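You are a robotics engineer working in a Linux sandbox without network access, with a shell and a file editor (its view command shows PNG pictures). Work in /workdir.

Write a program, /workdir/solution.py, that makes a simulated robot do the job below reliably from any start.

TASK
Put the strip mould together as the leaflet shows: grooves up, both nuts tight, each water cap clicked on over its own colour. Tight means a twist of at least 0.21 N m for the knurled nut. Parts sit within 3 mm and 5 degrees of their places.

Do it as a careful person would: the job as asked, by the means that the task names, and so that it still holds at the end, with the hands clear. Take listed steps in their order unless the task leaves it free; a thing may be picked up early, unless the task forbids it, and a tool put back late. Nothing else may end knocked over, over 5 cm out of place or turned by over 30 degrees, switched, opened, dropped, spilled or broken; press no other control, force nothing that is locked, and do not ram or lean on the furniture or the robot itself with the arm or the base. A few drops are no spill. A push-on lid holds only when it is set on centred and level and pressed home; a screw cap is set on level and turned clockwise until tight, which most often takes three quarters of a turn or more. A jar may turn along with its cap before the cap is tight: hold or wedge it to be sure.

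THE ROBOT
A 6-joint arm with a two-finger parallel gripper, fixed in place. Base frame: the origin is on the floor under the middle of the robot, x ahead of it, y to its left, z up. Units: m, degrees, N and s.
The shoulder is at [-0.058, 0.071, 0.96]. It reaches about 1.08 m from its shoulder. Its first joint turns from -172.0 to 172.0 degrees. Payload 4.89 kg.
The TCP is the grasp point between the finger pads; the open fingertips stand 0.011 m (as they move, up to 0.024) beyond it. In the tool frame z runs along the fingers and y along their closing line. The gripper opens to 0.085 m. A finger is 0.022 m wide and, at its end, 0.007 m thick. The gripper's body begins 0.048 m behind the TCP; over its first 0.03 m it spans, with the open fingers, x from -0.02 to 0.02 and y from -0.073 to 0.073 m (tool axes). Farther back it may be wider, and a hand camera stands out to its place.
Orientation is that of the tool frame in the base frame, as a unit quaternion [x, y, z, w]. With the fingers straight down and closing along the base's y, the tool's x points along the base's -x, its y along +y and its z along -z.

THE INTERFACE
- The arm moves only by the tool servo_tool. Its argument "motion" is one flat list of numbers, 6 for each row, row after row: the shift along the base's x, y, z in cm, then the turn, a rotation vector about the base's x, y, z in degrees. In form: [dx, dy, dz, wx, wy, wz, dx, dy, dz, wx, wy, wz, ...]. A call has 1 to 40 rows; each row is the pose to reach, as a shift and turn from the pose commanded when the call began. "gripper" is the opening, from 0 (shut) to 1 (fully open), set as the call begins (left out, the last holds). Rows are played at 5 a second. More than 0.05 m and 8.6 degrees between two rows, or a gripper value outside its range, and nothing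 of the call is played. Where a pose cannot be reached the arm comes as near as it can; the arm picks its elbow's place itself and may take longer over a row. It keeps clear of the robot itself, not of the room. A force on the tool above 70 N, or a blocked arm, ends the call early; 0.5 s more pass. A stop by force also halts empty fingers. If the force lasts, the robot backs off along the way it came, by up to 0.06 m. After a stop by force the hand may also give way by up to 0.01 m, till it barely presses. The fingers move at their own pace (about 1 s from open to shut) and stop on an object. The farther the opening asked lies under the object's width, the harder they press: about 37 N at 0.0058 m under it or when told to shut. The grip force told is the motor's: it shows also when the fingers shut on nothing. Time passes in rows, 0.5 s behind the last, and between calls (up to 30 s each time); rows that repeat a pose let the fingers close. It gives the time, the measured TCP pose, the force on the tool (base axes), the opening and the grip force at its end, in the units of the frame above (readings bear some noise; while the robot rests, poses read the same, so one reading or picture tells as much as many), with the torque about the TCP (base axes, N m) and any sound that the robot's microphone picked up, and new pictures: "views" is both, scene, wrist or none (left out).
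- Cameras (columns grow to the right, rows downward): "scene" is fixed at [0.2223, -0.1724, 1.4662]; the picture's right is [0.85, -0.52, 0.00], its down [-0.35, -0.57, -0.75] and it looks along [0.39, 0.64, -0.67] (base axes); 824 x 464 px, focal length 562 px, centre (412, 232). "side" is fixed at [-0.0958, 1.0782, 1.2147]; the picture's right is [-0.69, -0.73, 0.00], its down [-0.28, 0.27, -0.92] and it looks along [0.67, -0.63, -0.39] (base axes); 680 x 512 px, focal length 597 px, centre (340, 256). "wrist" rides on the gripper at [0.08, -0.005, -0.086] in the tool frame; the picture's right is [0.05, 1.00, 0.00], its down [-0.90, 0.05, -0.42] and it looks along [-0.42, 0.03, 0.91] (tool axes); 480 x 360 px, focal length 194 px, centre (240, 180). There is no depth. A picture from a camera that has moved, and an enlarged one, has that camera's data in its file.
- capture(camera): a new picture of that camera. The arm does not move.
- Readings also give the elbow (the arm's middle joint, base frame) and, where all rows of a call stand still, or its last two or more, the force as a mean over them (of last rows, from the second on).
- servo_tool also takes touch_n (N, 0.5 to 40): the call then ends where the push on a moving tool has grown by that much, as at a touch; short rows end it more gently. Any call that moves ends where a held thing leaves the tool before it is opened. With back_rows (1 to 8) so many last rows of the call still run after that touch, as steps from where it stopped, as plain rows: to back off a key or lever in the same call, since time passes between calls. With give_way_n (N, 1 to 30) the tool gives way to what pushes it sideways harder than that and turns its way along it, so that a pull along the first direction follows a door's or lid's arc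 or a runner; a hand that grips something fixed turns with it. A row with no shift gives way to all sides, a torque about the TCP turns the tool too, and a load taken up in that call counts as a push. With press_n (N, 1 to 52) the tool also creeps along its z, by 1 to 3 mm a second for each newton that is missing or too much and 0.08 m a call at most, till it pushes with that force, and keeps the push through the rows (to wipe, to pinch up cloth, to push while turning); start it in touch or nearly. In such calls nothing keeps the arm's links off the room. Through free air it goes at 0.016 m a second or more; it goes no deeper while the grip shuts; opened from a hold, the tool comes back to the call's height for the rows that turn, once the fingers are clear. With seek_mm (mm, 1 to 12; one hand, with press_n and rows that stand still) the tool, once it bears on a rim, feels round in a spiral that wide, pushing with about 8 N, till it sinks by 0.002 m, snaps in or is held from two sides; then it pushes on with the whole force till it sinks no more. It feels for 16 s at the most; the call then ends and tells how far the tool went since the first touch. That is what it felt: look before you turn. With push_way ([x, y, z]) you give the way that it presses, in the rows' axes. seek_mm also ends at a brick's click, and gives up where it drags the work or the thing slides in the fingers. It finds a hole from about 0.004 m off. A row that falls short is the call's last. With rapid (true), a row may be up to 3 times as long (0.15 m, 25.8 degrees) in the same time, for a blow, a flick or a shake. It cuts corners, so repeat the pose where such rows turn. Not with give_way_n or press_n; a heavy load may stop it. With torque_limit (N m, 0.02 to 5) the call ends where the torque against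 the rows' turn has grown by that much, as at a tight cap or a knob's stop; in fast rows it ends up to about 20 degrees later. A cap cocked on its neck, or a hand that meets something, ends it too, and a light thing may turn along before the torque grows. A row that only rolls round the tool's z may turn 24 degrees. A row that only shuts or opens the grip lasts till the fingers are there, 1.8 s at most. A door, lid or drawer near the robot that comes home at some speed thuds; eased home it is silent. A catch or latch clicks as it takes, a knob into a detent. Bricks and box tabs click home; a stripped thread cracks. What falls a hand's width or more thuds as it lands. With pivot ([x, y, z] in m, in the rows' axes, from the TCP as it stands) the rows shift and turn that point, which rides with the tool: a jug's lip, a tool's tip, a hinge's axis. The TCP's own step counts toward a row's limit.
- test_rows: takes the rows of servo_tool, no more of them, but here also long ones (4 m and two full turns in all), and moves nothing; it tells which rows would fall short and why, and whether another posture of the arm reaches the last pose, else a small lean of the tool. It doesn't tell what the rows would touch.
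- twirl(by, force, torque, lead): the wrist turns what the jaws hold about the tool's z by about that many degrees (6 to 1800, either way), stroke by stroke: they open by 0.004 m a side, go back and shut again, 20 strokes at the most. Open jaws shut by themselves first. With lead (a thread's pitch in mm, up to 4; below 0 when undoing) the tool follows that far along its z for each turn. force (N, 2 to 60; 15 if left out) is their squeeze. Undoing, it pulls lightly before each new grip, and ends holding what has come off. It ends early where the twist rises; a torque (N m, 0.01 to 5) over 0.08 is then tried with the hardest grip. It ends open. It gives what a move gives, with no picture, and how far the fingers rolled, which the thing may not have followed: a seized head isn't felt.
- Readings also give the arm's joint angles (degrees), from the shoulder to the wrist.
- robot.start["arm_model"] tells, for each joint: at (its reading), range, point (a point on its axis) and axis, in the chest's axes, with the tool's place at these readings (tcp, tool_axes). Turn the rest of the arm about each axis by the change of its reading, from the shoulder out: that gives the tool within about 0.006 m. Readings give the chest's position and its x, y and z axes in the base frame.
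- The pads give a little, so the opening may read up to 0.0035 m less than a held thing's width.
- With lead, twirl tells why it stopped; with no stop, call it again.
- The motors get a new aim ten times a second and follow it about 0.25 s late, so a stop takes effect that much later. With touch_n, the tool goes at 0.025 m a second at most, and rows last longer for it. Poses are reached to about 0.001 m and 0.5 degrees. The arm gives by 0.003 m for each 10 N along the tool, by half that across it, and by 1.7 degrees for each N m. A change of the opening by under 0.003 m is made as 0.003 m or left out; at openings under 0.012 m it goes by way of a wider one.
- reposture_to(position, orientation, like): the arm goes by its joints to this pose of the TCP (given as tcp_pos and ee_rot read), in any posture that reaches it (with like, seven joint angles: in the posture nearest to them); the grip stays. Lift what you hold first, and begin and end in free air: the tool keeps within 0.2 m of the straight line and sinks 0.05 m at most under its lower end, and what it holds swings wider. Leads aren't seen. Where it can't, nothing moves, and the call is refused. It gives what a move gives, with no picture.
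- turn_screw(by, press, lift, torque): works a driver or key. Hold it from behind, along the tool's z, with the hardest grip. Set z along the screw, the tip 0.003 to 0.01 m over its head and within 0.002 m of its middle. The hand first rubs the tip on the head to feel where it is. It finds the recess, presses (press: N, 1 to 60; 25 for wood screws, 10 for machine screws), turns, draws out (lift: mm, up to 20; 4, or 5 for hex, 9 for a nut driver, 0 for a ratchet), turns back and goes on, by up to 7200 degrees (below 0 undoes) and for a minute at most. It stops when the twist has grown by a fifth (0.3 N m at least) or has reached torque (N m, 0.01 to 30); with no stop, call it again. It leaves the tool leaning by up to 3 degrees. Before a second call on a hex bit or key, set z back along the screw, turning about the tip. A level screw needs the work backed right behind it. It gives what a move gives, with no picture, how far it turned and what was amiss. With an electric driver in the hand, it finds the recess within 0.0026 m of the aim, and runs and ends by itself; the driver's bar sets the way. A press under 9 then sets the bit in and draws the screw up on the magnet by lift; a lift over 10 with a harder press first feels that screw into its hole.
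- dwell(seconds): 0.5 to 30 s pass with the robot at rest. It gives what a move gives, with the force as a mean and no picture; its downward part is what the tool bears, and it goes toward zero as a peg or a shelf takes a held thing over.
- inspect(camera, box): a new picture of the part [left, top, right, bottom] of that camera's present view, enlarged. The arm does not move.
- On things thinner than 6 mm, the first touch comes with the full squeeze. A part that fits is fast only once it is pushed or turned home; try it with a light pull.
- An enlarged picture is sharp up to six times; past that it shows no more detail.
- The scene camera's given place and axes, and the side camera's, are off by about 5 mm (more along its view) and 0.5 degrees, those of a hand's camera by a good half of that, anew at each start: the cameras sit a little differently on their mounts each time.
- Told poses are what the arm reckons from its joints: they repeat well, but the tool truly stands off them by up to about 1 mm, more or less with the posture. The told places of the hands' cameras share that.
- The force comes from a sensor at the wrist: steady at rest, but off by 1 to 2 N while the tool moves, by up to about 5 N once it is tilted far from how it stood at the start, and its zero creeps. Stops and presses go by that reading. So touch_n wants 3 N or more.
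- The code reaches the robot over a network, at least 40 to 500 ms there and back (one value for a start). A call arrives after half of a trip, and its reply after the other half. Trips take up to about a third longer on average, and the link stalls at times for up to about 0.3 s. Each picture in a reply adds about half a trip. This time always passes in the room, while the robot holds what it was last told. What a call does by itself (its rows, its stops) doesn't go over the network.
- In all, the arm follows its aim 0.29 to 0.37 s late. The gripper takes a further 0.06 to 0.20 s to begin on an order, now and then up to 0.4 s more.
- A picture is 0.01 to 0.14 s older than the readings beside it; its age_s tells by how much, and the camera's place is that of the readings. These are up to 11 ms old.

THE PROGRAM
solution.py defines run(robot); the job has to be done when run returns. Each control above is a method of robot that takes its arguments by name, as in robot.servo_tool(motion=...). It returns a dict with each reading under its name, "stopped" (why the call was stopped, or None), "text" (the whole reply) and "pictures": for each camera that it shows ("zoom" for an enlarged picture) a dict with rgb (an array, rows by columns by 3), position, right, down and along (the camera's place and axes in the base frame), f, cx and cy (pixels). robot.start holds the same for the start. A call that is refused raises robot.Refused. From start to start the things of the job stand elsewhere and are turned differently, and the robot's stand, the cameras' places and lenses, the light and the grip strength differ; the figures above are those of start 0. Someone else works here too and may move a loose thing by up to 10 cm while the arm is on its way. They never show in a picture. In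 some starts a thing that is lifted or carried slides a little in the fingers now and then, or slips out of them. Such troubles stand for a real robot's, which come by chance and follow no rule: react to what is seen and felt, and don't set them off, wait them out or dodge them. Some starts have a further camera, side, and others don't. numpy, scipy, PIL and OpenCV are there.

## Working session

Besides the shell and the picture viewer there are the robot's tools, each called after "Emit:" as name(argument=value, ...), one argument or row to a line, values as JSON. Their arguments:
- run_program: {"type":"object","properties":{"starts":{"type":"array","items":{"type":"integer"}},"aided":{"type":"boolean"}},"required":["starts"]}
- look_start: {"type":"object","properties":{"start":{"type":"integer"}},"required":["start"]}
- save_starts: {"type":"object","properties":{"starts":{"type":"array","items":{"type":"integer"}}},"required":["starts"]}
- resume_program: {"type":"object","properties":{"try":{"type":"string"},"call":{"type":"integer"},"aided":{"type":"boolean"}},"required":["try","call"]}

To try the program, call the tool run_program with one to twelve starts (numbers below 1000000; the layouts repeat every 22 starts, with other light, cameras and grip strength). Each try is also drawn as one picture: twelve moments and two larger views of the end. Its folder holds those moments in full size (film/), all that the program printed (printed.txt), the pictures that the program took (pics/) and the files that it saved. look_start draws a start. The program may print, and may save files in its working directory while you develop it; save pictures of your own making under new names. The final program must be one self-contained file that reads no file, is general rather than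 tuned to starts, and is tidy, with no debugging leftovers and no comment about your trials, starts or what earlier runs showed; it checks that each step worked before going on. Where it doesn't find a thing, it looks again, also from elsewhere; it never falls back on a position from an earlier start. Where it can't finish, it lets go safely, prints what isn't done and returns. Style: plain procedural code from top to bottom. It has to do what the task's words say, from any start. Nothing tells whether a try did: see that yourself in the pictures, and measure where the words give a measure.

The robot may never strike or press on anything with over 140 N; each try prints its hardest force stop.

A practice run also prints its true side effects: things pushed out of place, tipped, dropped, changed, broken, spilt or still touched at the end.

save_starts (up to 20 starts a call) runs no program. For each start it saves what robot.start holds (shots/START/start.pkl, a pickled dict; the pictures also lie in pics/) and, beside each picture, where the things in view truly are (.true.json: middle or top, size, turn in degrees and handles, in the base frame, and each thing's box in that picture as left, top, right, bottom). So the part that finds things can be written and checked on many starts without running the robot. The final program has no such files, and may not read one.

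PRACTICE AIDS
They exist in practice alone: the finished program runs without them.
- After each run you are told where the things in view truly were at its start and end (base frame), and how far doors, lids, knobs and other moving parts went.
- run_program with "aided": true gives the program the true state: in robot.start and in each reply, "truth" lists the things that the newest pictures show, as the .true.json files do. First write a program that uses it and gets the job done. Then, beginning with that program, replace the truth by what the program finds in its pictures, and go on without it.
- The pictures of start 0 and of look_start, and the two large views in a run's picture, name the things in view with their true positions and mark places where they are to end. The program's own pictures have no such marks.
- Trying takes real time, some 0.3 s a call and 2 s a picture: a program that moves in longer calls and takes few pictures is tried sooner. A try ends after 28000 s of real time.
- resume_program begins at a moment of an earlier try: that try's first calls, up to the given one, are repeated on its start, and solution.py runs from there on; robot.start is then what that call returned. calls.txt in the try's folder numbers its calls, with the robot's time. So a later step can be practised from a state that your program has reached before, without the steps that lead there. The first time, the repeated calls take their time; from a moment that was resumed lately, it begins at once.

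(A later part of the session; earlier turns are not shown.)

```bash
cd /workdir && cat src/70_ways.py src/80_grip.py
```

```text
# ---------------------------------------------------------------- keeping clear

def surface(kind):
    """Points all over a thing's skin, in its own frame."""
    if kind not in S.skins:
        box, step = corners(kind), 8 if kind == "leaflet" else 2.5
        axes = [np.linspace(a, b, int((b - a) / step) + 2) for a, b in zip(box[0], box[-1])]
        grid = np.stack(np.meshgrid(*axes), -1).reshape(-1, 3)
        gap = outside(kind, grid)
        S.skins[kind] = np.vstack([grid[(gap < 0.01) & (gap > -step)], edges(kind, step)[0]])
    return S.skins[kind]


def obstacles(without=None):
    return cKDTree(np.vstack([S.clutter] + [apply(T, surface(kind)) for kind, T in scenery(without)]))


def clearance(poses, width, tree, load=()):
    """The least gap between the robot, with the points of its load, and all else."""
    balls = [robot_balls(T, width) for T in poses]
    balls += [np.c_[apply(T, load), np.zeros(len(load))] for T in poses if len(load)]
    balls = np.vstack(balls)
    nearest = tree.query(balls[:, :3], distance_upper_bound=70)[0]
    return (np.minimum(nearest, balls[:, 2] - S.table + 6) - balls[:, 3]).min()


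def before_leaflet(T):
    """The pose, drawn forward to where the hand turns clear of the leaflet."""
    card = things("leaflet")[0].pose
    back = np.cross([0, 0, 1], card[:3, 0])
    return pose(*-back * max(0, (T[:3, 3] - card[:3, 3]) @ back + 150)) @ T


def ways_out(T, height):
    """Ways from T into free air: straight up, also forward, or round the leaflet's end as well."""
    card = things("leaflet")[0].pose
    up = within_reach(raised(T, height - T[2, 3]), 0)
    aside = within_reach(pose(*card[:3, 0] * 70 * np.sign(apply(inv(card), T[:3, 3])[0])) @ up, 0)
    return [up], [up, before_leaflet(up)], [up, aside, before_leaflet(aside)]


def travel(goal, width=None):
    """Go to goal by the lowest way on which the robot and its load keep clear."""
    if width is not None and width < S.width - 20:
        play([S.aim], width)
    tree = obstacles(S.held)
    load = apply(S.grip, edges(S.held.kind, 6)[0]) if S.held else ()
    widest = max(S.width, width or 0)
    ends = [(T, min(6, clearance([T], widest, tree, load)) - 2) for T in (S.aim, goal)]

    def is_clear(T, caution):  # it may be as tight as at the way's ends only close to them
        gap = min(10, *(gap + norm(change(end, T) * [1, 1, 0, 3, 3, 3]) / 8 for end, gap in ends))
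        return slack(T) > -1 and clearance([T], widest, tree, load) > min(gap, caution * gap)

    lowest = S.table + 110
    if S.held:
        lowest = S.table + 27 + max(T[2, 3] - apply(T, load)[:, 2].min() for T in (S.aim, goal))
    lowest = max(lowest, *(min(T[2, 3], S.table + 150) for T in (S.aim, goal)))
    for caution, height in product((1, 0.3), lowest + np.array([0, 10, 20, 30, 45, 60, 80, 120])):
        for out, back in sorted(product(ways_out(S.aim, height), ways_out(goal, height)),
                                key=lambda pair: len(pair[0] + pair[1])):
            stops = out + back[::-1]
            rows = line(S.aim, stops[0], 20)
            rows += [T for A, B in zip(stops, stops[1:]) for T in [A] + swing(A, B)]
            rows += [stops[-1]] + line(stops[-1], goal, 20) + [goal]
            if all(is_clear(T, caution) for A, B in zip([S.aim] + rows, rows) for T in line(A, B, 14)):
                dev('travel height', height - S.table, 'stops', len(out), len(back))  #dev
                if not play(rows, width):
                    raise Trouble("the arm was stopped on its way")
                return
    raise Trouble("there is no clear way")


# ---------------------------------------------------------------- gripping

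# Height of the fingertips over a part's foot when it is held for putting in.
GRIP_HEIGHT = {"runner block": 13.5, "cavity insert": 15, "end stop": 13.5, "guide pillar": 35,
               "top plate": 1.5, "guide bush": 12.5, "sprue bush": 12.5, "locating ring": 1.5,
               "knurled nut": 4, "red cap": 4, "blue cap": 4}


def grips(kind, T, lean=0.0, height=None, shift=0.0):
    """Hand poses, each with the width it shuts on, that take the thing lying level at T."""
    centre, skin = apply(T, middle(kind)), apply(T, edges(kind, 2)[0])
    height = GRIP_HEIGHT[kind] * S.scale if height is None else height
    height += T[2, 3] - resting(kind, T)[2, 3] + 11 * abs(np.sin(np.radians(lean)))
    level_axis = T[:3, 0 if abs(T[2, 2]) > 0.99 or not is_round(kind) and abs(T[2, 0]) < 0.9 else 2]
    found = []
    for yaw in heading(level_axis) + np.arange(0, 360, 15 if is_round(kind, T) else 90):
        H = hand_down(apply(pose(*centre[:2], height, yaw), [shift, 0, 0]), yaw, lean)
        width = np.ptp(skin @ H[:3, 1])
        if width < 70:
            found.append((H @ pose(z=-tip_length(width)), width))
    return found


def bite(kind, grip, width):
    """How far the pads reach over the thing when it sits so in the hand."""
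    pad = np.array(list(product(range(-11, 12), [width / 2 - 0.15], tip_length(width) - np.arange(30))))
    touched = pad[outside(kind, apply(inv(grip), pad)) < 0]
    return norm(np.ptp(touched, axis=0)) if len(touched) else 0.0


def room_for(H, width, tree):
    """How freely the hand, so far open, comes to H and leaves it; below zero if it cannot."""
    way = [H, H @ pose(z=-15), H @ pose(z=-50), raised(H, 20), raised(H, 42)]
    if any(slack(T) < 1 for T in way) or any(norm(change(H, failed)) < 5 for failed in S.failed):
        return -100.0
    return clearance(way + [raised(H, 90)], width, tree)


def ease(H, width, tree, least=0.5):
    """A mark for a hand pose: room counts most, then an unwound wrist."""
    room = room_for(H, width, tree)
    return min(room, 8) - abs(roll_of(H)) / 100 if room > least else -np.inf


def picture_of(kind, T, margin):
    box = corners(kind)
    return look(apply(T, box + np.sign(box - middle(kind)) * margin), 4 if is_long(kind) else 1)


def is_there(thing, reach):
    """Look at a thing where it is thought to be; if it is there, take over its exact pose."""
    kind, T, others = thing.kind, thing.pose, scenery(thing)
    views = [picture_of(kind, T, reach)]
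    T = search(kind, turned(kind, T, reach / 2, 7), views, reach, 0.75, others)[0]
    T, score = fit(kind, T, views, [3, 3, 0, 0, 0, 0 if is_round(kind, T) else 5], others, 1)
    dev('there', kind, score, change(inv(S.base) @ thing.pose, inv(S.base) @ T).round(2))  #dev
    if score > 0.31:
        thing.pose = T
    return score > 0.31


def sight_load():
    """See how the part sits in the fingers; False if it is not seen there."""
    kind, axes, others = S.held.kind, S.hand[:3, :3], scenery(S.held)
    T, long = S.hand @ S.grip, is_long(kind)
    views = [picture_of(kind, T, 5)]
    kept, kept_score = fit(kind, T, views, [0.5, 0.5, 0.02, 0.5 * long, 0.05, long], others, 0.5, axes)
    pads = S.hand @ pose(z=tip_length(S.width) - 5)
    guesses = [pads @ pose(pitch=tilt) @ inv(pads) @ T for tilt in np.linspace(-1, 1, 13) * (9 if long else 24)]
    T = search(kind, guesses, views, 9, 0.75, others, axes.T[[0, 2]])[0]
    T, score = fit(kind, T, views, [2, 1, 3, long, 4, long], others, 1, axes)
    dev('load', kind, kept_score, change(S.grip, inv(S.hand) @ kept).round(2), score, change(S.grip, inv(S.hand) @ T).round(2))  #dev
    if max(score, kept_score) < 0.28:
        return False
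    S.grip = inv(S.hand) @ (T if score > kept_score + (0.05 if long else 0.12) else kept)
    return True


def opening(kind, grip, width):
    """How far the fingers open to pass down either side of the thing."""
    skin = apply(grip, surface(kind))
    between = (abs(skin[:, 0]) < 14) & (skin[:, 2] < tip_length(width) + 3)
    return max(width + 10, 2 * abs(skin[between, 1]).max(initial=0) + 6)


def underside(H, width):
    """The height of the hand's lowest point."""
    balls = hand_balls(width)
    return (apply(H, balls[:, :3])[:, 2] - balls[:, 3]).min()


def shortfall(rest, grip, width):
    """How high over the bench a part so held still is when the fingers are down."""
    return 1 - underside(rest @ inv(grip), width)


def pick(thing, H, width, askew=None):
    """Take the thing with the hand at H; set askew from there, the fingers turn it as they shut."""
    kind, wanted = thing.kind, inv(H) @ thing.pose
    offset = np.eye(4) if askew is None else askew
    S.failed.append(H @ offset)  # until it has worked
    travel(H @ offset @ pose(z=-50), opening(kind, inv(offset) @ wanted, width))
    S.handled = thing
    if not is_there(thing, 2 if thing.astray else 8) and not thing.astray:  # a stray has had a closer look
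        raise Trouble(f"the {kind} is not where it was")
    H = thing.pose @ inv(wanted) @ offset
    if not slide(H, step=5, touch_n=6):
        raise Trouble("the fingers met something")
    play([H], width=0)
    if not -4 < S.width - width < (2.5 if askew is None else 8):
        let_go(12)
        raise Trouble(f"the fingers did not shut on the {kind}")
    grip = inv(S.hand @ inv(offset)) @ thing.pose
    grip[1, 3] -= apply(grip, middle(kind))[1]
    thing.pose = S.hand @ grip
    if askew is None and is_there(thing, 2):
        grip = inv(S.hand) @ thing.pose
    if not is_long(kind):  # the pads square it up
        grip[:3, :3] = wanted[:3, :3]
    S.held, S.grip, S.taken = thing, grip, (S.hand @ grip, grip)
    dev('grip', S.width - width, change(wanted, S.grip).round(2))  #dev
    if not slide(raised(S.aim, 18 if kind == "guide pillar" else 8), step=4):
        raise Trouble(f"the {kind} did not come along")


def let_go(by=8):
    play([S.aim], width=S.width + by)
    if S.held:
        S.held.pose = S.hand @ S.grip
    S.held = None


def back_off(by=45):
    slide(within_reach(S.aim @ pose(z=-by), 0), step=12, rest=1)


def free_spot(thing, rest, grip, width):
    """The nearest pose on the bench where the held thing can be left, and gripped again with ease."""
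    kind, tree = thing.kind, obstacles(thing)
    card = cKDTree(apply(things("leaflet")[0].pose, surface("leaflet"))[:, :2])
    spots = apply(raised(S.bench, -7), cells()[::8, ::8].reshape(-1, 3))
    spots = spots[is_on_bench(spots, 1) & (tree.query(spots + [0, 0, 7])[0] > 32) & (card.query(spots[:, :2])[0] > 80)]
    skin, lift, poor = edges(kind, 6)[0], max(0, shortfall(rest, grip, width)), []
    for spot in sorted(spots, key=lambda spot: norm(spot - thing.pose[:3, 3])):
        if (slack(tool_pose(spot + [0, 0, 100], np.array([0, 0, -1]), 0)) < 12
                or any(norm(spot - other) < 50 for other in poor)):
            continue
        rated = []
        for yaw in range(0, 360, 20):
            T = pose(*spot, yaw) @ rest
            points = apply(T, skin)
            if (tree.query(points)[0].min() > 10 and is_on_bench((points + spot) / 2, 1).all()
                    and room_for(raised(T, lift) @ inv(grip), width + 10, tree) > 5):
                rated.append((abs(roll_of(T @ inv(grip)) - roll_of(thing.pose @ inv(grip))), T))
        for _, T in sorted(rated, key=lambda entry: entry[0])[:1 if is_round(kind, rest) else None]:
            if rest[2, 2] > 0.99:
                if any(room_for(H, w + 12, tree) > 6 for H, w in grips(kind, T)):
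                    return T
            elif any(regrips(kind, T, tree, 3)):
                return T
            else:
                poor.append(spot)


def set_down(T):
    """Stand the held part at T."""
    thing = S.held
    travel(raised(T, 27) @ inv(S.grip))
    if extent(thing.kind).max() > 50 and sight_load():
        slide(raised(T, 24) @ inv(S.grip))
    goal = raised(T, max(-1.5, shortfall(raised(T, -S.table), S.grip, S.width))) @ inv(S.grip)
    slide(goal, step=3, touch_n=5)
    if S.hand[2, 3] > goal[2, 3] + 10:
        raise Trouble(f"the {thing.kind} met something")
    let_go(10)
    thing.pose, thing.astray = T, False
    back_off()


def awkward_grips(kind, T):
    """Leaning, shifted and askew grips on the thing lying at T, the plainest first."""
    long, upright = is_long(kind), T[2, 2] > 0.99
    shifts = (0, -15, -30) if long else (0, 4, 8, -4, -8)
    skews = (0, 8, -8, 16, -16, 24, -24) if long else range(-45, 46, 15)
    if is_round(kind) or abs(T[2, 0]) > 0.9:
        skews = (0,)
    halfway = apply(resting(kind, T), middle(kind))[2]
    heights = (1.5, max(3, 2 * halfway - 9), -4.5) if upright or halfway < 15 else (halfway - 13, halfway + 1)
    for lean, skew, shift, height in sorted(product(range(-48, 49, 8), skews, shifts, heights), key=lambda way:
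                                            (way[0] / 30) ** 2 + abs(way[1]) / 8 + abs(way[2]) / 20):
        for H, width in grips(kind, T, lean, height + 0.3 * abs(skew) * long, shift * np.sign(lean or 1)):
            if long:
                about = pose(z=apply(inv(H) @ T, middle(kind))[2], pitch=90)
            else:
                about = inv(H) @ pose(*apply(T, middle(kind)))
            if skew == 0:
                yield H, width, None
            elif width < 25:
                yield H, width, about @ pose(yaw=skew) @ inv(about)


def canted_grips(kind, T):
    """Grips on the very edge of a narrow, upright part, the hand canted sideways to pass an obstacle."""
    length, width, _ = extent(kind)
    if T[2, 2] < 0.99 or width > 35:
        return
    skews, yaws = ((0,), range(0, 360, 5)) if is_round(kind) else ((0, 8, -8, 16, -16), (0, 180))
    ways = product(skews, (-32, -28, -24, -16, -8, 8, 16, 24, 28, 32), range(0, 49, 8), (7, 2), yaws)
    for skew, cant, lean, inward, yaw in sorted(ways, key=lambda way: norm(way[:2])):
        edge = T @ pose(yaw=yaw) @ pose(inward - length / 2, 0, 10)
        hand = hand_down([0, 0, 0], 0, lean) @ pose(z=-tip_length(width))
        start = edge @ pose(yaw=skew, roll=cant) @ hand
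        if slack(start) < 0:
            continue
        lift = T[2, 3] + 2 - underside(start, opening(kind, inv(start) @ T, width))
        if min(bite(kind, pose(yaw=side) @ inv(raised(start, lift)) @ T, width) for side in (0, 180)) > 6:
            H = edge @ pose(roll=0.4 * cant) @ hand  # the part tilts only some of the way with the pads
            yield raised(H, lift), width, inv(H) @ start


def righted(kind, T, H):
    """The part, held at H, tipped with the hand toward upright; None if this grip gains nothing.

    A long part on its side has to go by way of its end.
    """
    def uprightness(U):
        return U[2, 2] - 0.6 * abs(U[2, 1]) * is_long(kind)

    tilt = angle_between(T[:3, 2], [0, 0, 1])
    for turn in (tilt, -tilt, 90, -90):
        tipped = H @ pose(pitch=turn)
        U = tipped @ inv(H) @ T
        rests = abs(U[2, :3]).max() > 0.999 or is_round(kind) and abs(U[2, 2]) < 0.03
        if tipped[2, 2] < -0.6 and rests and (U[2, 2] > 0.99 or uprightness(U) > uprightness(T) + 0.5):
            return resting(kind, U)


def regrips(kind, T, tree, room, source=awkward_grips, as_it_lies=False):
    """The grips with so much room by which the part at T can be set down anew, and how it rests then."""
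    level = settled(kind, T)
    for H, width, askew in source(kind, level):
        if askew is not None and level[2, 2] < 0.99 and not as_it_lies:  # too loose a hold to tip it by
            continue
        grip = inv(H) @ level
        start = T @ inv(grip) @ (np.eye(4) if askew is None else askew)
        if start[2, 2] > -0.5 or slack(start) < 0 or abs(roll_of(start)) > 165 or bite(kind, grip, width) < 4 + room:
            continue
        rest = resting(kind, level) if as_it_lies else righted(kind, level, H)
        if rest is None or underside(start, width) < S.table + 1:
            continue
        if (shortfall(rest, grip, width) < 7 * (is_round(kind) and not is_round(kind, rest))  # it cannot topple
                and room_for(start, opening(kind, inv(start) @ T, width), tree) > room):
            yield T @ inv(grip), width, askew, rest


def bring_round(loose):
    """Set one of the parts, which lie too far out, hemmed in or on the wrong face, down anew."""
    means = (awkward_grips, False), (canted_grips, False), (awkward_grips, True)
    loose = sorted(loose, key=lambda thing: norm(thing.pose[:3, 3] - S.shoulder))
    for (source, as_it_lies), room, thing in product(means, (4, 2, 0.5), loose):
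        kind, T = thing.kind, thing.pose
        for H, width, askew, rest in islice(regrips(kind, T, obstacles(thing), room, source, as_it_lies), 3):
            spot = free_spot(thing, rest, inv(H) @ T, width)
            if spot is not None:
                dev('bring', kind, source.__name__, as_it_lies, angle_between(H[:3, 2], [0, 0, -1]), None if askew is None else change(np.eye(4), askew).round(), room, roll_of(H), (inv(S.base) @ T)[:2, 3].round(), (inv(S.base) @ spot)[:2, 3].round(), T[2, :3].round(1), spot[2, :3].round(1))  #dev
                pick(thing, H, width, askew)
                return set_down(spot)
    S.failed = []
    raise Trouble(f"the {loose[0].kind} cannot be gripped")
```

```bash
cd /workdir && cat src/90_job.py src/80_strays.py
```

```text
# ---------------------------------------------------------------- putting in

# How far a part goes down from where it first meets its guide, and how far short of its
# seat it may stop and yet be caught by the guide.
TRAVEL = {"runner block": (12, 7.5), "cavity insert": (12, 9.3), "end stop": (12, 7.5), "guide pillar": (12, 6),
          "top plate": (35, 12), "guide bush": (34, 7.5), "sprue bush": (11, 7.5), "locating ring": (11, 6.5),
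          "knurled nut": (15, 12), "red cap": (12, 7), "blue cap": (12, 7)}


def direct_plan(kind, loose, seat):
    """The loose part and the grip with which it goes straight to its seat, if there is one."""
    for lean in (0,) if kind == "knurled nut" else (0, 6, -6, 12, -12):
        plans = []
        for thing in loose:
            if thing.pose[2, 2] < 0.9:
                continue
            tree, level = obstacles(thing), settled(kind, thing.pose)
            early = 9 if kind == "cavity insert" else 2
            starts = [(thing.pose @ inv(level) @ H, w) for H, w in grips(kind, level, lean)]
            starts = [(ease(H, w + 12, tree, 3 if thing.astray else 0.5), H, w) for H, w in starts]
            ends = [(ease(raised(H, early), w + 8, tree), H, w) for H, w in grips(kind, seat, lean)]
            for (first, H, width), (second, goal, other_width) in product(starts, ends):
                if first + second > -np.inf and abs(width - other_width) < 2:
                    plans.append((first + second - width / 15, thing, H, width, goal @ inv(H) @ thing.pose))
        if plans:
            dev('plan', lean, max(plan[0] for plan in plans))  #dev
            return max(plans, key=lambda plan: plan[0])[1:]


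def sight_base(point):
    """See exactly where the mould is, round a point of it."""
    view = look(point + np.array(list(product((-70, 70), (-70, 70), (0,)))), 4)
    S.held.pose = S.hand @ S.grip
    others = scenery(S.things[0])
    T = search("base", [S.base], [view], 3, 0.75, others)[0]
    T, score = fit("base", T, [view], [2, 2, 0.02, 0, 0, 0.3], others, 1)
    dev('base', score, change(np.eye(4), inv(S.base) @ T).round(2))  #dev
    if score < 0.28:
        raise Trouble("the mould is not where it was")
    move_base(raised(T, S.table - T[2, 3]))


def lower_in(place):
    """Lower the held part into its place on the mould; returns how far short it stopped."""
    kind = S.held.kind
    depth, caught = np.array(TRAVEL[kind]) * S.scale
    for nudge in ((0, 0), (0, 0), (1.2, 0), (-1.2, 0), (0, 1.2), (0, -1.2), (2.4, 0), (-2.4, 0)):
        if not sight_load():
            raise Trouble(f"the {kind} is not seen in the fingers")
        sight_base((S.base @ place)[:3, 3])
        goal = S.base @ place @ inv(S.grip) @ pose(*nudge)
        slide(raised(goal, depth + 3))
        slide(raised(goal, -2), step=2, touch_n=10)
        short = S.hand[2, 3] - goal[2, 3]
        if is_long(kind):  # an end that catches tilts it in the fingers
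            short = apply(S.hand @ S.grip - S.base @ place, corners(kind))[:, 2].max() if sight_load() else np.inf
        dev('LOWERED', kind, nudge, change(inv(S.base) @ goal, inv(S.base) @ S.hand).round(2), short)  #dev
        if short < caught:
            return short
        slide(raised(goal, depth + 5), step=6, rest=1)
    raise Trouble(f"the {kind} does not go in")


def press(thing, force):
    """Press a part with the fingertips till it snaps in or bears the force; returns its height over its seat."""
    width = {"guide bush": 16, "locating ring": 27}.get(thing.kind, 0) * S.scale
    top = apply(thing.pose, [0, 0, corners(thing.kind)[:, 2].max()])
    tree = obstacles(thing)
    yaws = heading(thing.pose[:, 0]) + np.arange(0, 360, 15 if is_round(thing.kind) else 180)
    H = max((hand_down(top + [0, 0, 0.1 * abs(lean)], yaw, lean) @ pose(z=-tip_length(width))
             for yaw in yaws for lean in (0, 6, -6, 12, -12)),
            key=lambda H: ease(raised(H, 8), width, tree) - norm(change(S.aim, H)[3:]) / 100 - 50 * abs(H[2, 0]))
    back_off(35)
    play(swing(S.aim, raised(H, 22)) + [raised(H, 22)] * 3, width)
    slide(raised(H, -4), step=2, touch_n=10)
    for _ in range(11):
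        if S.hand[2, 3] < H[2, 3] - 3:
            S.things, S.handled = [other for other in S.things if other is not thing], None
            raise Trouble(f"no {thing.kind} is felt in its place")
        if S.clicked or S.force[2] > force or not slide(raised(S.aim, -3.5), rest=2):
            break
    height = S.hand[2, 3] - H[2, 3]
    dev('PRESSED', thing.kind, S.force[2], height, S.clicked)  #dev
    slide(raised(H, 12), step=6)
    return height


def tighten(short):
    """Run the gripped nut, so far short of its seat, down its stud until it takes the twist."""
    torque = float(np.clip(0.0115 * S.reply["grip_force"], 0.26, 0.32))  # short of where the pads slip
    goal, S.held = raised(S.hand, -short), None
    for _ in range(8):
        note(S.robot.twirl(by=1800, force=20, torque=torque, lead=float(np.clip(short / 2.5, 0.1, 1.5))))
        S.aim, S.steady = S.hand.copy(), 0
        dev_move([S.aim], {})  #dev
        short = max(0, short - 1.4 * S.reply["fingers rolled"] / 360)
        if S.reply["stopped"]:
            break
        slide(tool_pose(goal[:3, 3] + [0, 0, short], np.array([0, 0, -1]), roll_of(S.hand)), rest=1)
    return "torque asked for" in S.reply["text"] and short < 2


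def is_seated(thing):
    """Whether the picture shows the part in its seat."""
    views = [picture_of(thing.kind, thing.pose, 6)]
    freedom = [0.5, 0.5, 0.1, 0, 0, 0 if is_round(thing.kind) else 1]
    T = search(thing.kind, [thing.pose], views, 1.5, 0.5, scenery(thing))[0]
    score = max(fit(thing.kind, guess, views, freedom, scenery(thing), 0.5)[1] for guess in (T, thing.pose))
    dev('seated', thing.kind, score, change(inv(S.base) @ thing.pose, inv(S.base) @ T).round(2))  #dev
    return score > 0.3


def fetch(kind, loose, place):
    """Take one of the loose parts over its place; returns the place, the way round that it goes in."""
    plan = direct_plan(kind, loose, S.base @ place)
    for _ in range(4):
        if plan is None:
            bring_round(loose)
            plan = direct_plan(kind, loose, S.base @ place)
    if plan is None:
        raise Trouble(f"no grip takes the {kind} to its place")
    thing, H, width, seat = plan
    pick(thing, H, width)
    travel(raised(seat, TRAVEL[kind][0] * S.scale + 8) @ inv(S.grip))
    return inv(S.base) @ seat


def put_in(kind, place):
    """Fit a part of this kind in its place on the mould."""
    seat = S.base @ place
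    loose = [thing for thing in things(kind) if not thing.fitted]
    loose = ([thing for thing in loose if norm(change(seat, thing.pose)[:2]) < 15]
             or [thing for thing in loose if thing.astray] or loose)
    S.in_vain = 0 if loose else S.in_vain + 1
    if not loose:
        raise Trouble(f"no {kind} is found")
    thing = S.handled = loose[0]
    short, S.clicked = thing.pose[2, 3] - seat[2, 3], False
    caught = (norm(change(seat, thing.pose)[:2]) < 2.5 and short < TRAVEL[kind][1] * S.scale
              and thing.pose[2, 2] > 0.98)
    if not caught:
        place = fetch(kind, loose, place)
        thing, short = S.held, lower_in(place)
    elif kind == "knurled nut":
        H = min((H for H, _ in grips(kind, raised(seat, short))), key=lambda H: abs(roll_of(H)))
        travel(raised(H, 30), 45)
        slide(H, step=5, touch_n=6)
        play([S.aim], width=0)
    if kind == "knurled nut":
        done = tighten(short)
    else:
        let_go()
        done = short < 1.5 and not caught
    thing.pose = S.base @ place
    if kind.endswith("cap"):
        done = press(thing, 52) < 0.2 or S.clicked
    elif not done and kind != "knurled nut":
        done = any(press(thing, force) < 2 for force in (12, 40))
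    back_off()
    if not (is_seated(thing) and done):
        raise Trouble(f"the {kind} is not home")
    thing.fitted, S.failed = True, []


def look_over():
    """Make sure that the parts on top are still in their places."""
    travel(within_reach(S.base @ hand_down([0, -40, 150], 90)), 85)
    gone = [thing for thing in S.things if thing.fitted and thing.pose[2, 3] > S.table + 14
            and thing.kind != "top plate" and not is_seated(thing)]
    for thing in gone:
        thing.fitted = False
    if gone:
        raise Trouble(f"the {gone[0].kind} has left its place")


def read_steps(views):
    """The leaflet's steps: each part with its place on the mould."""
    places = [("runner block", 0, 0, 8), ("cavity insert", 0, 19, 8), ("cavity insert", 0, -19, 8),
              ("end stop", -109, 0, 8), ("end stop", 109, 0, 8),
              ("guide pillar", -130, 0, 8), ("guide pillar", 130, 0, 8), ("top plate", 0, 0, 30),
              ("guide bush", -130, 0, 31), ("guide bush", 130, 0, 31), ("sprue bush", 0, 0, 31),
              ("locating ring", 0, 0, 42), ("knurled nut", -62, 0, 42), ("knurled nut", 62, 0, 42)]
    for x, y in NIPPLES:
        collar = apply(S.base, [apply(pose(x, y, 18, yaw), [7, 0, 0]) * S.scale for yaw in range(0, 360, 30)])
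        red, _, blue = np.median([sample(view.rgb, project(view, collar))
                                  for view in nearest_views(views, collar[0], 3)], axis=(0, 1))
        places.append(("red cap" if red > blue else "blue cap", x, y, 18.5))
    return [(kind, pose(*np.array(at) * S.scale, yaw=90 * (kind == "end stop"))) for kind, *at in places]


def open_steps():
    return [(kind, place) for kind, place in S.steps if not any(
        thing.fitted and norm(change(S.base @ place, thing.pose)[:3]) < 5 for thing in things(kind))]


def get_clear():
    """After a mishap: put back what is still held, and lift the hand."""
    play([S.aim] * 5)
    if S.held and S.width > 5:
        slide(within_reach(raised(S.aim, 10), 0))
        came_from, S.grip = S.taken
        return set_down(came_from)
    S.held = None
    back_off(30)


def assemble():
    """See how things stand, and do the steps that are still open."""
    if not S.things:
        find_base()
        calibrate()
    views = survey()
    take_stock(views)
    S.steps = S.steps or read_steps(views)
    dev_stocked()  #dev
    for kind, place in open_steps():
        devlog('=====', kind, place[:2, 3].round())  #dev
        put_in(kind, place)
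        if kind == "knurled nut":  # its jolts can shake other parts out
            look_over()
    look_over()
    back_off(80)


def run(robot):
    begin(robot)
    setbacks = []  # how many steps were open at each mishap
    while len(setbacks) < 14 and setbacks.count(len(open_steps())) < 5:
        try:
            if setbacks:
                get_clear()
            assemble()
            print("The mould is put together.")
            return
        except (Trouble, robot.Refused) as trouble:
            devlog('TROUBLE', trouble)  #dev
            print("Setback:", trouble)
            setbacks.append(len(open_steps()))
    print("Not done:", ", ".join(kind for kind, _ in open_steps()) if S.steps else "all steps")
    try:
        get_clear()
    except (Trouble, robot.Refused):  # leave the part on whatever is under it
        S.held = None
        slide(raised(S.aim, -150), step=4, touch_n=5)
        let_go()
        back_off()


# ---------------------------------------------------------------- parts that have gone astray

VOXEL = 3.0
EITHER_WAY_UP = ("end stop", "guide pillar", "locating ring", "top plate")


def silhouette(view, kind, T, margin):
    mask = np.zeros(view.rgb.shape[:2], np.uint8)
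    outline = cv2.convexHull(project(view, apply(T, edges(kind, 3)[0])).clip(-9999, 9999).astype(np.int32))
    cv2.fillConvexPoly(mask, outline, 1)
    cv2.polylines(mask, [outline], True, 1, 1 + int(2 * margin * pixels_per_mm(view, T[:3, 3])))
    return mask > 0


def differing(these, those):
    """The entries of one scenery that the other does not have."""
    return [(kind, T) for kind, T in these if not any(
        kind == other and abs(apply(T, corners(kind)) - apply(U, corners(kind))).max() < 1.5 for other, U in those)]


def bare_bench(view):
    return cv2.resize(cv2.medianBlur(view.rgb[::8, ::8].copy(), 35), view.rgb.shape[1::-1])


def tidied(view):
    """The view as it would be with none but the known things on the bench."""
    known = np.any([silhouette(view, kind, T, 3) for kind, T in scenery()], axis=0)
    return SimpleNamespace(**{**vars(view), "rgb": np.where(known[..., None], view.rgb, bare_bench(view))})


def novelty(view, first):
    """For each pixel, how unlike the first look at the bench it is, the known changes aside."""
    now, then = (np.log(cv2.GaussianBlur(v.rgb.astype(np.float32), (0, 0), 1.2) + 20) for v in (view, first))
    marks = apply(pose(*view.hand[:2, 3], S.table + 10), list(product((-80, 80), (-80, 80), (0,))))
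    warp = cv2.getPerspectiveTransform(*np.float32([project(first, marks), project(view, marks)]))
    then = cv2.warpPerspective(then, warp, now.shape[1::-1], borderMode=cv2.BORDER_REPLICATE)
    then += np.median((now - then)[::8, ::8], axis=(0, 1))
    near = np.ones((5, 5))
    unlike = norm(now - np.clip(now, cv2.erode(then, near), cv2.dilate(then, near)), axis=2)
    unlike_bench = norm(now - np.log(bare_bench(view) + np.float32(20)), axis=2) - 0.05
    for gone in differing(S.first_scenery, scenery()):  # its shadow has gone with it
        unlike[silhouette(view, *gone, 0)] = np.inf
        np.minimum(unlike, unlike_bench, out=unlike, where=silhouette(view, *gone, 15))
    for mask in (silhouette(view, kind, T, 1) for kind, T in scenery() if kind != "base"):
        if mask.any():
            unlike[mask] = np.minimum(unlike[mask], norm(now[mask] - np.median(now[mask], axis=0), axis=1))
    return np.clip((unlike - 0.1) / 0.3, 0, 1)


def voxels_of(grid):
    return np.moveaxis(np.indices(grid.shape[:3]), 0, -1)


def occupancy(kind, views, earlier):
    """A grid over the bench: in what share of the views each voxel looks new, and the grid's frame."""
    frame = S.bench @ pose(*cells()[0, 0, :2], -2 * VOXEL) @ np.diag([VOXEL] * 3 + [1])
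    shape = (np.r_[2 * cells()[-1, -1, :2], extent(kind).max() + 60] / VOXEL).astype(int)
    sums = np.zeros((*shape, 2), np.float32)
    layer = apply(frame, voxels_of(sums[:, :, :1])[:, :, 0])
    for view, first in zip(views, earlier):
        eye = camera_of(view)[:3, 3]
        sight = rays(view, np.dstack(np.indices(view.rgb.shape[:2])[::-1, 4::8, 4::8]))
        ground = eye + sight * (S.table - eye[2]) / np.minimum(sight[..., 2:], -0.1)
        seen = ~hidden(view, ground.reshape(-1, 3)).reshape(ground.shape[:2]) / norm(ground - eye, axis=2) ** 2
        seen *= S.top.find_simplex(ground[..., :2]) >= 0
        seen = cv2.resize(np.pad(seen[1:-1, 1:-1], 1).astype(np.float32) * 1e5, view.rgb.shape[1::-1])
        coloured = colour_masks(cv2.GaussianBlur(view.rgb, (0, 0), 0.8), tint(view)).get(COLOUR[kind], 1)
        image = np.dstack([seen * novelty(view, first) * (0.5 + 0.5 * coloured), seen]).astype(np.float32)
        for k in range(shape[2]):
            sums[:, :, k] += sample(image, project(view, layer + [0, 0, k * VOXEL]))
    return sums[..., 0] / np.maximum(sums[..., 1], 1), frame


def taken_up(shape, frame, placed, margin):
    """Which voxels lie within that margin of the placed things."""
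    taken = np.zeros(shape, np.float32)
    for kind, T in placed:
        box = apply(inv(frame) @ T, corners(kind))
        low, high = np.clip([box.min(0) - 5, box.max(0) + 6], 0, shape).astype(int)
        for k in range(low[2], high[2]):
            part = taken[low[0]:high[0], low[1]:high[1], k:k + 1]
            part[outside(kind, apply(inv(T) @ frame, voxels_of(part) + [*low[:2], k])) < margin] = 1
    return taken


def lumps(kind, views, earlier):
    """The places where something new has the part's bulk: for each a mark and the poses that fill it best."""
    filled, frame = occupancy(kind, views, earlier)
    taken, size, dice = taken_up(filled.shape, frame, scenery(), -0.5), extent(kind), np.random.default_rng(0)
    taken[:, :, 1] = 1
    taken = np.maximum.accumulate(taken[:, :, ::-1], axis=2)[:, :, ::-1]  # and all that lies under it
    filled = filled ** 2 * (1 - taken)
    probes = dice.uniform(-1, 1, (4000, 3)) * (size / 2 + 7)
    gap = outside(kind, probes + middle(kind))
    inner, outer = probes[gap < -1][:100], probes[(gap > 3) & (gap < 7)][:100]

    def mean_of(grid, points, places, turns):
        voxels = apply(inv(frame), places[:, None] + points @ turns.inv().as_matrix())
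        return ndimage.map_coordinates(grid, voxels.T, order=1, mode="nearest").mean(0)

    def marks_of(*poses):
        return mean_of(filled, inner, *poses) - 0.5 * mean_of(filled, outer, *poses) - 2 * mean_of(taken, inner, *poses)

    low = filled[:, :, :int(80 / VOXEL)]
    density = ndimage.uniform_filter(low, 3) - 0.7 * ndimage.uniform_filter(low, 25)
    density *= is_on_bench(apply(frame, voxels_of(low[:, :, :1])), 120)
    found = []
    for _ in range(8):
        seed = apply(frame, np.unravel_index(density.argmax(), density.shape))
        places, turns = np.tile(seed, (300, 1)), Rotation.from_quat(dice.normal(size=(300, 4)))
        marks = marks_of(places, turns)
        for stride in np.geomspace(0.3, 0.02, 40 + int(size.max() / 2)):  # every pose climbs by itself
            shifts, spins = dice.normal(0, stride, (2, 300, 3)) * (dice.random((2, 300, 3)) < 0.5)
            tried = places + turns.apply(shifts * size), turns * Rotation.from_rotvec(spins * size.max() / 200)
            new = marks_of(*tried) - (abs(tried[1].inv().apply(seed - tried[0])) > size / 2 + 6).any(1)
            better = np.flatnonzero(new - marks >= min(0, (new - marks).max()))
            places[better], turns[better], marks[better] = tried[0][better], tried[1][better], new[better]
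        poses = [twist(np.r_[places[i], turns[i].as_rotvec(degrees=True)]) @ pose(*-middle(kind))
                 for i in np.argsort(-marks)[:40 if is_long(kind) else 200]]
        if all(norm(places[marks.argmax()] - apply(others[0], middle(kind))) > 15 for _, others in found):
            found.append((marks.max(), poses))
        density *= 1 - taken_up(low.shape, frame, [(kind, poses[0]), (kind, pose(*seed - middle(kind)))], 12)
    return sorted(found, key=lambda lump: -lump[0])


def flips(kind, T):
    """The poses in which the part has much the same outline as in T, as far as they are to be told apart."""
    rolls = range(0, 360, 90 if kind == "cavity insert" else 180)
    poses = [T @ pose(*middle(kind), roll=roll) @ pose(*-middle(kind)) for roll in rolls]
    return [max(poses, key=lambda U: U[2, 2])] if kind in EITHER_WAY_UP else poses


def best_fit(kind, guesses, views):
    """Of the guesses, fitted freely or flat on the bench, the pose that the most edges bear out, and its score."""
    def rated(T, score):  # a part neither floats, nor sinks into anything, nor is all but hidden
        skin = apply(T, surface(kind))
        gap = min([skin[:, 2].min() - S.table] + [outside(other, apply(inv(U), skin)).min() for other, U in others])
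        count, most = (sum(len(visible_edges(kind, T, view, cover)[0]) for view in views) for cover in (others, ()))
        score = score * min(1, 2 * count / (most + 1)) - np.clip(abs(gap) - 1.5, 0, 5) * 0.04
        return (score - 0.2 + 0.04 * is_flat(kind, T)) * count, T, score

    def fits(guess):
        T, score = fit(kind, guess, views, [3, 3, 3, 10, 10, 0 if is_round(kind) else 10], others, 2, guess[:3, :3])
        yield rated(T, score)
        flat = pose(*apply(T, middle(kind))[:2], S.table) @ resting(kind, settled(kind, T))
        if abs(flat[2, 3] - T[2, 3]) < 8:
            yield rated(*fit(kind, flat, views, [3, 3, 0, 0, 0, 0 if is_round(kind, flat) else 10], others, 2))

    def best_of(poses):
        return max((entry for T in poses for entry in fits(T)), key=lambda entry: entry[0])[1:]

    centre = apply(guesses[0], middle(kind))
    others = [(other, U) for other, U in scenery()
              if outside(other, apply(inv(U), centre)) < 40 + extent(kind).max() / 2]
    rough = sorted(matches(kind, guesses, views, 6, 1.5, others, np.eye(3)), key=lambda match: -match[1])
    return best_of(flips(kind, best_of(T for T, _ in rough[:12])[0]))


def close_ups(thing):
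    """Pictures of a thing from three sides."""
    centre, tree, places, views = apply(thing.pose, middle(thing.kind)), obstacles(), [], []
    for yaw, (back, height) in product(range(0, 360, 15), ((30, 100), (0, 130), (80, 130), (80, 200))):
        H = within_reach(hand_down(apply(pose(*centre, yaw), [-back, 0, height]), yaw))
        view = SimpleNamespace(**{**vars(S.lens), "told": H @ S.mount, "hand": H, "width": 85})
        if nearest_views([view], centre, 1) and room_for(H, 85, tree) > 20:
            places.append(H)
    for roll in (-105, 0, 105) if places else ():
        H = min(places, key=lambda H: abs(roll_of(H) - roll) + norm(H[:3, 3] - centre) / 3)
        S.failed.append(H)  # until it has worked
        travel(H, 85)
        S.failed.pop()
        views.append(picture_of(thing.kind, thing.pose, 8))
    return views


def is_another(kind, T, score, earlier):
    """Whether the match at T is a known part, or a look-alike that has been there all along."""
    def is_among(placed):
        return any(kind == other and norm(apply(U, middle(kind)) - centre) < 6 for other, U in placed)

    centre = apply(T, middle(kind))
    before = fit(kind, T, nearest_views(earlier, centre, 4), [1, 1, 0, 0, 0, 0], S.first_scenery, 1)[1]
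    return is_among(scenery()) or before > 0.85 * score and not is_among(S.first_scenery)


def find_stray(kind, views, earlier, least):
    """Find a part, however it lies, where the earlier views show none; least is the rating that it needs."""
    places = lumps(kind, views, earlier)[:4]
    if S.handled and S.handled.kind == kind and not S.handled.fitted:
        places.append((0.2, [S.handled.pose]))
    rated = []
    for mark, guesses in places:
        near = nearest_views(views, apply(guesses[0], middle(kind)), 4)
        if len(near) >= 2:
            T, score = best_fit(kind, guesses, near)
            dev('lump', kind, mark, score, apply(inv(S.base) @ T, middle(kind)).round(1), T[2, :3].round(2), is_another(kind, T, score, earlier))  #dev
            if score > max(0.12, least - 0.1 - mark) and not is_another(kind, T, score, earlier):
                rated.append((score + mark, mark, [T] + guesses, near))
    for _, mark, guesses, near in sorted(rated, key=lambda entry: -entry[0])[:2]:
        pictures = close_ups(add_thing(kind, guesses[0]))
        S.things.pop()
        T, score = best_fit(kind, guesses, pictures + near[:2])
        dev('STRAY', kind, mark, score, apply(inv(S.base) @ T, middle(kind)).round(1), T[2, :3].round(2), is_flat(kind, T))  #dev
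        if score > max(0.18, least - mark):
            add_thing(kind, T).astray = True
            return
```

```bash
cd /workdir && cat src/60_survey.py && cat dev/e15.py && cat build.sh final.sh
```

```text
# ---------------------------------------------------------------- finding the parts

CELL = 2.0  # of the bench map
COLOUR = {"top plate": "light", "rack": "wood", "cavity insert": "copper",
          "red cap": "red", "blue cap": "blue", "guide bush": "brass", "runner block": "brass",
          "locating ring": "plain", "knurled nut": "plain", "end stop": "plain",
          "sprue bush": "plain", "guide pillar": "plain"}
KIT = {"top plate": 1, "cavity insert": 2, "rack": 1, "red cap": 2, "blue cap": 2, "guide bush": 2,
       "runner block": 1, "locating ring": 1, "knurled nut": 2, "sprue bush": 1, "end stop": 2,
       "guide pillar": 2}


def cells(shape=(400, 610)):
    """Offsets from the middle of a map with so many cells, at the height where it cuts things."""
    y, x = (np.indices(shape) - (np.array(shape)[:, None, None] - 1) / 2) * CELL
    return np.dstack([x, y, 0 * x + 7])


def bench_maps(views):
    """For each colour, and for bare bench: in what share of the views each cell shows it."""
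    grid = apply(S.bench, cells())
    sums, total = {}, 1e-9
    for view in views:
        pixels = project(view, grid)
        covered = hidden(view, grid[::4, ::4].reshape(-1, 3)).reshape(grid[::4, ::4, 0].shape)
        covered = cv2.resize(cv2.dilate(covered.astype(np.uint8), None), grid.shape[1::-1]) > 0
        seen = in_picture(view, pixels) & ~covered
        weight = seen / norm(grid - camera_of(view)[:3, 3], axis=2) ** 2 * 1e5
        rgb = sample(cv2.GaussianBlur(view.rgb, (0, 0), 0.8), pixels).astype(np.float32)
        middle_of_bench = seen & (norm((cells()[..., :2] - (0, -80)) / (2, 1), axis=2) < 220)
        if middle_of_bench.sum() < 500:
            continue
        plain = np.median(rgb[middle_of_bench], axis=0) + 8
        tone = np.log((rgb + 8) / plain)
        for tolerance in (0.3, 0.16, 0.12):
            bare = (abs(tone.mean(2)) < tolerance) & (np.ptp(tone, axis=2) < 0.1) & seen
            spread = cv2.blur(np.dstack([tone * bare[..., None], bare]), (41, 41))
            tone -= spread[..., :3] / (spread[..., 3:] + 0.02)
        masks = colour_masks(rgb, np.sqrt(plain / plain.mean()))
        masks = {name: mask & ~bare for name, mask in masks.items()}
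        masks.update(bare=bare, light=masks["plain"] & (tone.mean(2) > -0.1))
        for name, mask in masks.items():
            sums[name] = sums.get(name, 0) + weight * mask
        total = total + weight
    return {name: (value / total).astype(np.float32) for name, value in sums.items()}


def footprint(kind, T, shape, margin=0.0):
    """The cells of a map of that shape which the thing covers; T is from the map's middle."""
    outline = apply(T, edges(kind, 3)[0])[:, :2] / CELL + (np.array(shape[::-1]) - 1) / 2
    mask = np.zeros(shape, np.uint8)
    cv2.fillConvexPoly(mask, cv2.convexHull((outline * 16).astype(np.int32)), 1, shift=4)
    return ndimage.distance_transform_edt(mask == 0) * CELL <= margin


def prospects(kind, rest, maps):
    """Where the map, outside the known things, looks most like the thing in this resting position."""
    card = apply(inv(things("leaflet")[0].pose) @ S.bench, cells())
    allowed = (abs(card[..., 0]) > extent("leaflet")[0] / 2 - 10) | (card[..., 1] < 0)
    for other, T in scenery():
        allowed &= ~footprint(other, inv(S.bench) @ T, allowed.shape, 3)
    colour_map = maps[COLOUR[kind]] * allowed
    size = norm(np.ptp(apply(rest, corners(kind)), axis=0)[:2])
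    shape = (int(size / CELL / 2) * 2 + 15,) * 2
    yaws = [0] if is_round(kind, rest) else np.arange(-90, 90, np.clip(600 / size, 3, 15))
    matches = []
    for yaw in yaws:
        inner, near, outer = (footprint(kind, pose(yaw=yaw) @ rest, shape, margin) for margin in (1, 5, 11))
        rim = outer & ~near
        matches.append(cv2.filter2D(colour_map ** 1.5, -1, inner / inner.sum() - rim / rim.sum()))
    apart = np.zeros_like(allowed)
    for level in (0.3, 0.5, 0.7, 0.9):
        _, patches, boxes, _ = cv2.connectedComponentsWithStats((colour_map > level).astype(np.uint8))
        apart |= ((boxes[:, 2:4].max(1) < size + 100) & (boxes[:, 4] > 0.2 * inner.sum()))[patches]
    best = np.max(matches, axis=0) * allowed * ndimage.binary_dilation(apart, iterations=8)
    best_yaw, found = np.argmax(matches, axis=0), []
    while len(found) < 60 and best.max() > 0.15:
        i, j = np.unravel_index(best.argmax(), best.shape)
        T = pose(*cells()[i, j, :2], yaw=yaws[best_yaw[i, j]]) @ rest
        found.append((best[i, j], S.bench @ T))
        best[footprint(kind, T, best.shape, 8)] = 0
    return found


def nearest_views(views, point, count):
    seeing = [view for view in views if in_picture(view, project(view, point), 10)
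              and not hidden(view, point[None])[0]]
    return sorted(seeing, key=lambda view: norm(camera_of(view)[:3, 3] - point))[:count]


def turned(kind, T, swing_of_ends, count):
    """Guesses at a pose, turned a little either way."""
    most = 0 if is_round(kind, T) else min(60, np.degrees(2 * swing_of_ends / extent(kind).max()))
    pivot = pose(*apply(T, middle(kind)))
    return [pivot @ pose(yaw=turn) @ inv(pivot) @ T for turn in np.unique(np.linspace(-most, most, count))]


def admit(kind, rated, views):
    """Take the best rated poses, in plain sight and clear of known things, for the lacking parts."""
    for _, T in sorted(rated, key=lambda entry: -entry[0]):
        centre = apply(T, middle(kind))
        apart = all(norm(centre - apply(U, middle(other))) > 12 and outside(other, apply(inv(U), centre)) > 3
                    for other, U in scenery())
        if lacking(kind) and apart and len(nearest_views(views, centre, 2)) == 2:
            add_thing(kind, T)


def find_upright(kind, views, maps):
    """Find the lacking things of a kind that stand on the bench."""
    rough, rated = [], []
    for match, T in prospects(kind, resting(kind, pose()), maps):
        near = nearest_views(views, apply(T, middle(kind)), 4)
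        T, score = search(kind, turned(kind, T, 18, 11), near[:3], 13.5, 1.5)
        rough.append((score + 0.1 * match, match, T, near))
    for _, match, T, near in sorted(rough, key=lambda entry: -entry[0])[:lacking(kind) + 6]:
        T = search(kind, turned(kind, T, 3, 7), near, 2, 1)[0]
        T, score = fit(kind, T, near, [3, 3, 0, 0, 0, 0 if is_round(kind) else 5], scenery(), 1)
        dev(kind, match, score, (inv(S.bench) @ T)[:2, 3].round())  #dev
        if score > 0.33:
            rated.append((score + 0.3 * match, T))
    admit(kind, rated, views)


def is_on_bench(points, margin):
    """Whether points lie within the ground where things stood at first, or that near to it."""
    ground = Delaunay([T[:2, 3] + step for _, T in S.first_scenery for step in product((-margin, margin), repeat=2)])
    return ground.find_simplex(points[..., :2]) >= 0


def bench_top(bare):
    """The bench's outline, made out before the leaflet only: farther back the wall can pass for bench."""
    card = things("leaflet")[0].pose @ pose(roll=25)
    points = apply(inv(card) @ S.bench, cells())
    patches = ndimage.label(ndimage.binary_erosion(bare > 0.8, iterations=3) & (points[..., 1] < -60))[0]
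    wide = (patches > 0) & (np.bincount(patches.ravel())[patches] > 1000)
    points = np.vstack([points[wide][::7], apply(inv(card) @ S.base, corners("base"))])
    return Delaunay(apply(card, np.vstack([points, points * [1, 0, 1] + [0, 200, 0]]))[:, :2])


def read_map(image, points):
    return sample(image, apply(inv(S.bench), points)[..., :2] / CELL + (np.array(image.shape[::-1]) - 1) / 2)


def find_leaflet(light):
    """The leaflet leans back from its bright lower edge, behind the mould."""
    def brightness(T, x, y):
        return read_map(light, apply(T, np.c_[x, 0 * x + y, 0 * x]))

    x = np.arange(-150, 151, 10)
    T = max((S.base @ pose(0, y, 6, yaw) for y in range(45, 220, 2) for yaw in range(-30, 31)),
            key=lambda T: (brightness(T, x, 4) + brightness(T, x, 12) - 2 * brightness(T, x, -4)).sum())
    x = np.arange(-400, 400)
    run = np.cumsum(np.max([brightness(T, x, y) for y in (3, 6)], axis=0) - brightness(T, x, -5) - 0.3)
    gain = np.where(abs(x - x[:, None] - 430) < 70, run - run[:, None], -np.inf)
    left, right = x[list(np.unravel_index(gain.argmax(), gain.shape))]
    half = (right - left) / 2 / S.scale  # the model widens upward, where it is less certain
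    SHAPES["leaflet"] = [solid((0, half + 1, 2), (1.5 * half, half + 8, 7), at=(0, 2))]
    add_thing("leaflet", T @ pose((left + right) / 2, roll=-25))


def survey():
    """Look the bench over from above; after a look in vain, from somewhat other places."""
    spread, ahead = [(1, 0), (1.25, 35), (0.8, -35)][S.in_vain % 3]
    views = []
    if things("leaflet"):
        travel(within_reach(raised(before_leaflet(S.aim), S.table + 200 - S.aim[2, 3])))
    slide(within_reach(raised(S.aim, S.table + 280 - S.aim[2, 3])), width=85)
    for x, y in ((330, 30), (330, -170), (110, -170), (-110, -170), (-330, -170), (-330, 30), (0, -30)):
        T = within_reach(S.bench @ hand_down([40 + x * spread, y + ahead, 280], 90))
        play(swing(S.aim, T) + [T])
        views.append(mosaic("wrist", 3, (0, 0), S.lens.rgb.shape[1::-1]))
    return views


def move_base(T):
    """Take T as the mould's pose; what is fitted to it goes along."""
    for thing in S.things:
        if thing.fitted:
            thing.pose = T @ inv(S.base) @ thing.pose
    S.base = T


def follow_base(views):
    """Make sure where the mould stands."""
    views = nearest_views(views, S.base[:3, 3], 3)
    on_it = [(thing.kind, inv(S.base) @ thing.pose) for thing in S.things[1:] if thing.fitted]
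    for most, reach, step in ((1, 4, 1), (40, 130, 5)):
        guesses = [S.base @ pose(yaw=yaw) for yaw in np.linspace(-most, most, most + 3)]
        T = search("base", guesses, views, reach, step)[0]
        T = search("base", turned("base", T, 4, 7), views, 5, 1)[0]
        T, score = fit("base", T, views, [3, 3, 0, 0, 0, 2], [(kind, T @ U) for kind, U in on_it], 1)
        dev('follow base', score, change(S.base, T))  #dev
        if score > 0.35:
            return move_base(T)
    raise Trouble("the mould is not found again")


def find_pillars(views):
    """Find the lacking pillars in the rack's holes."""
    rated = []
    for rack, x in product(things("rack"), (-45, 0, 45)):
        T = rack.pose @ pose(x * S.scale, 0, 4 * S.scale)
        near, others = nearest_views(views, T[:3, 3], 4), [("rack", rack.pose)]
        T = search("guide pillar", [T], near, 3, 1, others)[0]
        T, score = fit("guide pillar", T, near, [3, 3, 0, 0, 0, 0], others, 1)
        dev('pillar', x, score)  #dev
        if score > 0.33:
            rated.append((score, T))
    admit("guide pillar", rated, views)


def lacking(kind):
    return KIT[kind] - len(things(kind))


def lies_still(thing, views):
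    near = nearest_views(views, apply(thing.pose, middle(thing.kind)), 4)
    freedom = [1, 1, 0, 0, 0, 0 if is_round(thing.kind, thing.pose) else 2]
    T, score = fit(thing.kind, thing.pose, near, freedom, scenery(thing), 1)
    dev('still', thing.kind, score, change(thing.pose, T).round(1))  #dev
    return score > 0.33 and not differing([(thing.kind, T)], scenery())


def backdrop():
    """Points on the back of the leaflet's stand and on the wall right behind it."""
    half = extent("leaflet")[0] / 2 - 5
    back = [(x, 0.87 * half - 0.22 * z, z) for x in np.linspace(-half, half, 50) for z in np.arange(0, 1.3 * half, 8)]
    wall = product(range(-700, 700, 10), [0.87 * half + 25], range(0, 500, 10))
    return apply(things("leaflet")[0].pose @ pose(roll=25), [*back, *wall])


def find_clutter(maps):
    """Points on whatever else lies about."""
    known = np.zeros(maps["bare"].shape, bool)
    for kind, T in scenery():
        known |= footprint(kind, inv(S.bench) @ T, known.shape, 45 if kind == "leaflet" else 12)
    rest = ndimage.binary_opening((maps["bare"] < 0.15) & ~known, iterations=2)
    _, patches, boxes, _ = cv2.connectedComponentsWithStats(rest.astype(np.uint8))
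    small = (boxes[:, 2:4].max(1) * CELL < 250)[patches] & ndimage.binary_erosion(rest)
    return np.vstack([apply(raised(S.bench, z), cells()[small]) for z in (-3, 5, 13)])


def take_stock(views):
    """Find the mould, the leaflet, the loose parts and the clutter."""
    follow_base(views)
    if not things("leaflet"):
        find_leaflet(bench_maps(views)["light"])
    maps = bench_maps(views)
    S.top = bench_top(maps["bare"])
    S.things = [thing for thing in S.things if thing.fitted or thing.kind == "leaflet"
                or thing is not S.handled and lies_still(thing, views)]
    if lacking("rack"):  # the pillars stand in it
        S.things = [thing for thing in S.things if thing.fitted or thing.kind != "guide pillar"]
    for kind in KIT:
        if kind == "guide pillar":
            find_pillars(views)
        is_due = any(kind == due for due, _ in open_steps()[:1])
        lost = sum(kind == other != "rack" for other, _ in S.first_scenery) - len(things(kind))
        for _ in range(lost):
            find_stray(kind, views, S.first_views, 0.6 if is_due else 0.9)
        if lacking(kind):
            find_upright(kind, views, maps)
        if lacking(kind) and is_due and S.in_vain:
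            find_stray(kind, views, [tidied(view) for view in views], 1.15)
    if not S.first_views:
        S.first_views, S.first_scenery = views, scenery()
    S.clutter = np.vstack([find_clutter(maps), backdrop()])
    dev('STOCK lacking', {kind: lacking(kind) for kind in KIT if lacking(kind)}, [(t.kind, round(t.pose[2, 2], 1)) for t in S.things[2:] if t.pose[2, 2] < 0.99 and t.kind != 'leaflet'])  #dev


# stress test: let parts fall on their way
_play, _travel = play, travel
DEV.rng, DEV.drops, DEV.in_travel = None, None, False
def travel(goal, width=None):
    DEV.in_travel = True
    try: _travel(goal, width)
    finally: DEV.in_travel = False
def play(poses, width=None, **options):
    if DEV.in_travel and S.held and S.steps:
        if DEV.rng is None:
            DEV.rng = np.random.default_rng(int(abs(S.robot.start['tcp_pos'][0]) * 1e4) + int(S.scale * 100))
            DEV.drops = set(DEV.rng.choice(np.arange(1, 19), 5, replace=False).tolist())
        step = len(open_steps())
        if step in DEV.drops:
            DEV.drops.discard(step)
            k = int(DEV.rng.integers(3, max(4, len(poses) - 3)))
            _play(poses[:k])
            held, S.held = S.held, None
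            devlog('DROP', held.kind, (inv(S.base) @ S.hand @ S.grip)[:3, 3].round(), k, len(poses))
            _play(poses[k:k + 3], width=S.width + 10)
            _play(line(S.aim, within_reach(raised(S.aim, 25), 0), 12), width=0)
            _play([S.aim] * 2)
            S.held = held
            raise Trouble('dropped on purpose')
    return _play(poses, width, **options)
#!/bin/sh
# build.sh [extra dev file]
cd /workdir && (cat src/[1-9]0*.py; echo; echo; cat dev/devhooks.py $1) > solution.py && python3 -m py_compile solution.py
#!/bin/sh
cd /workdir && cat src/[1-9]0*.py | grep -v '#dev$' | python3 -c "
import sys, re
sys.stdout.write(re.sub(r'\n{4,}', '\n\n\n', sys.stdin.read()).rstrip() + '\n')" > solution.py && python3 -m py_compile solution.py
```

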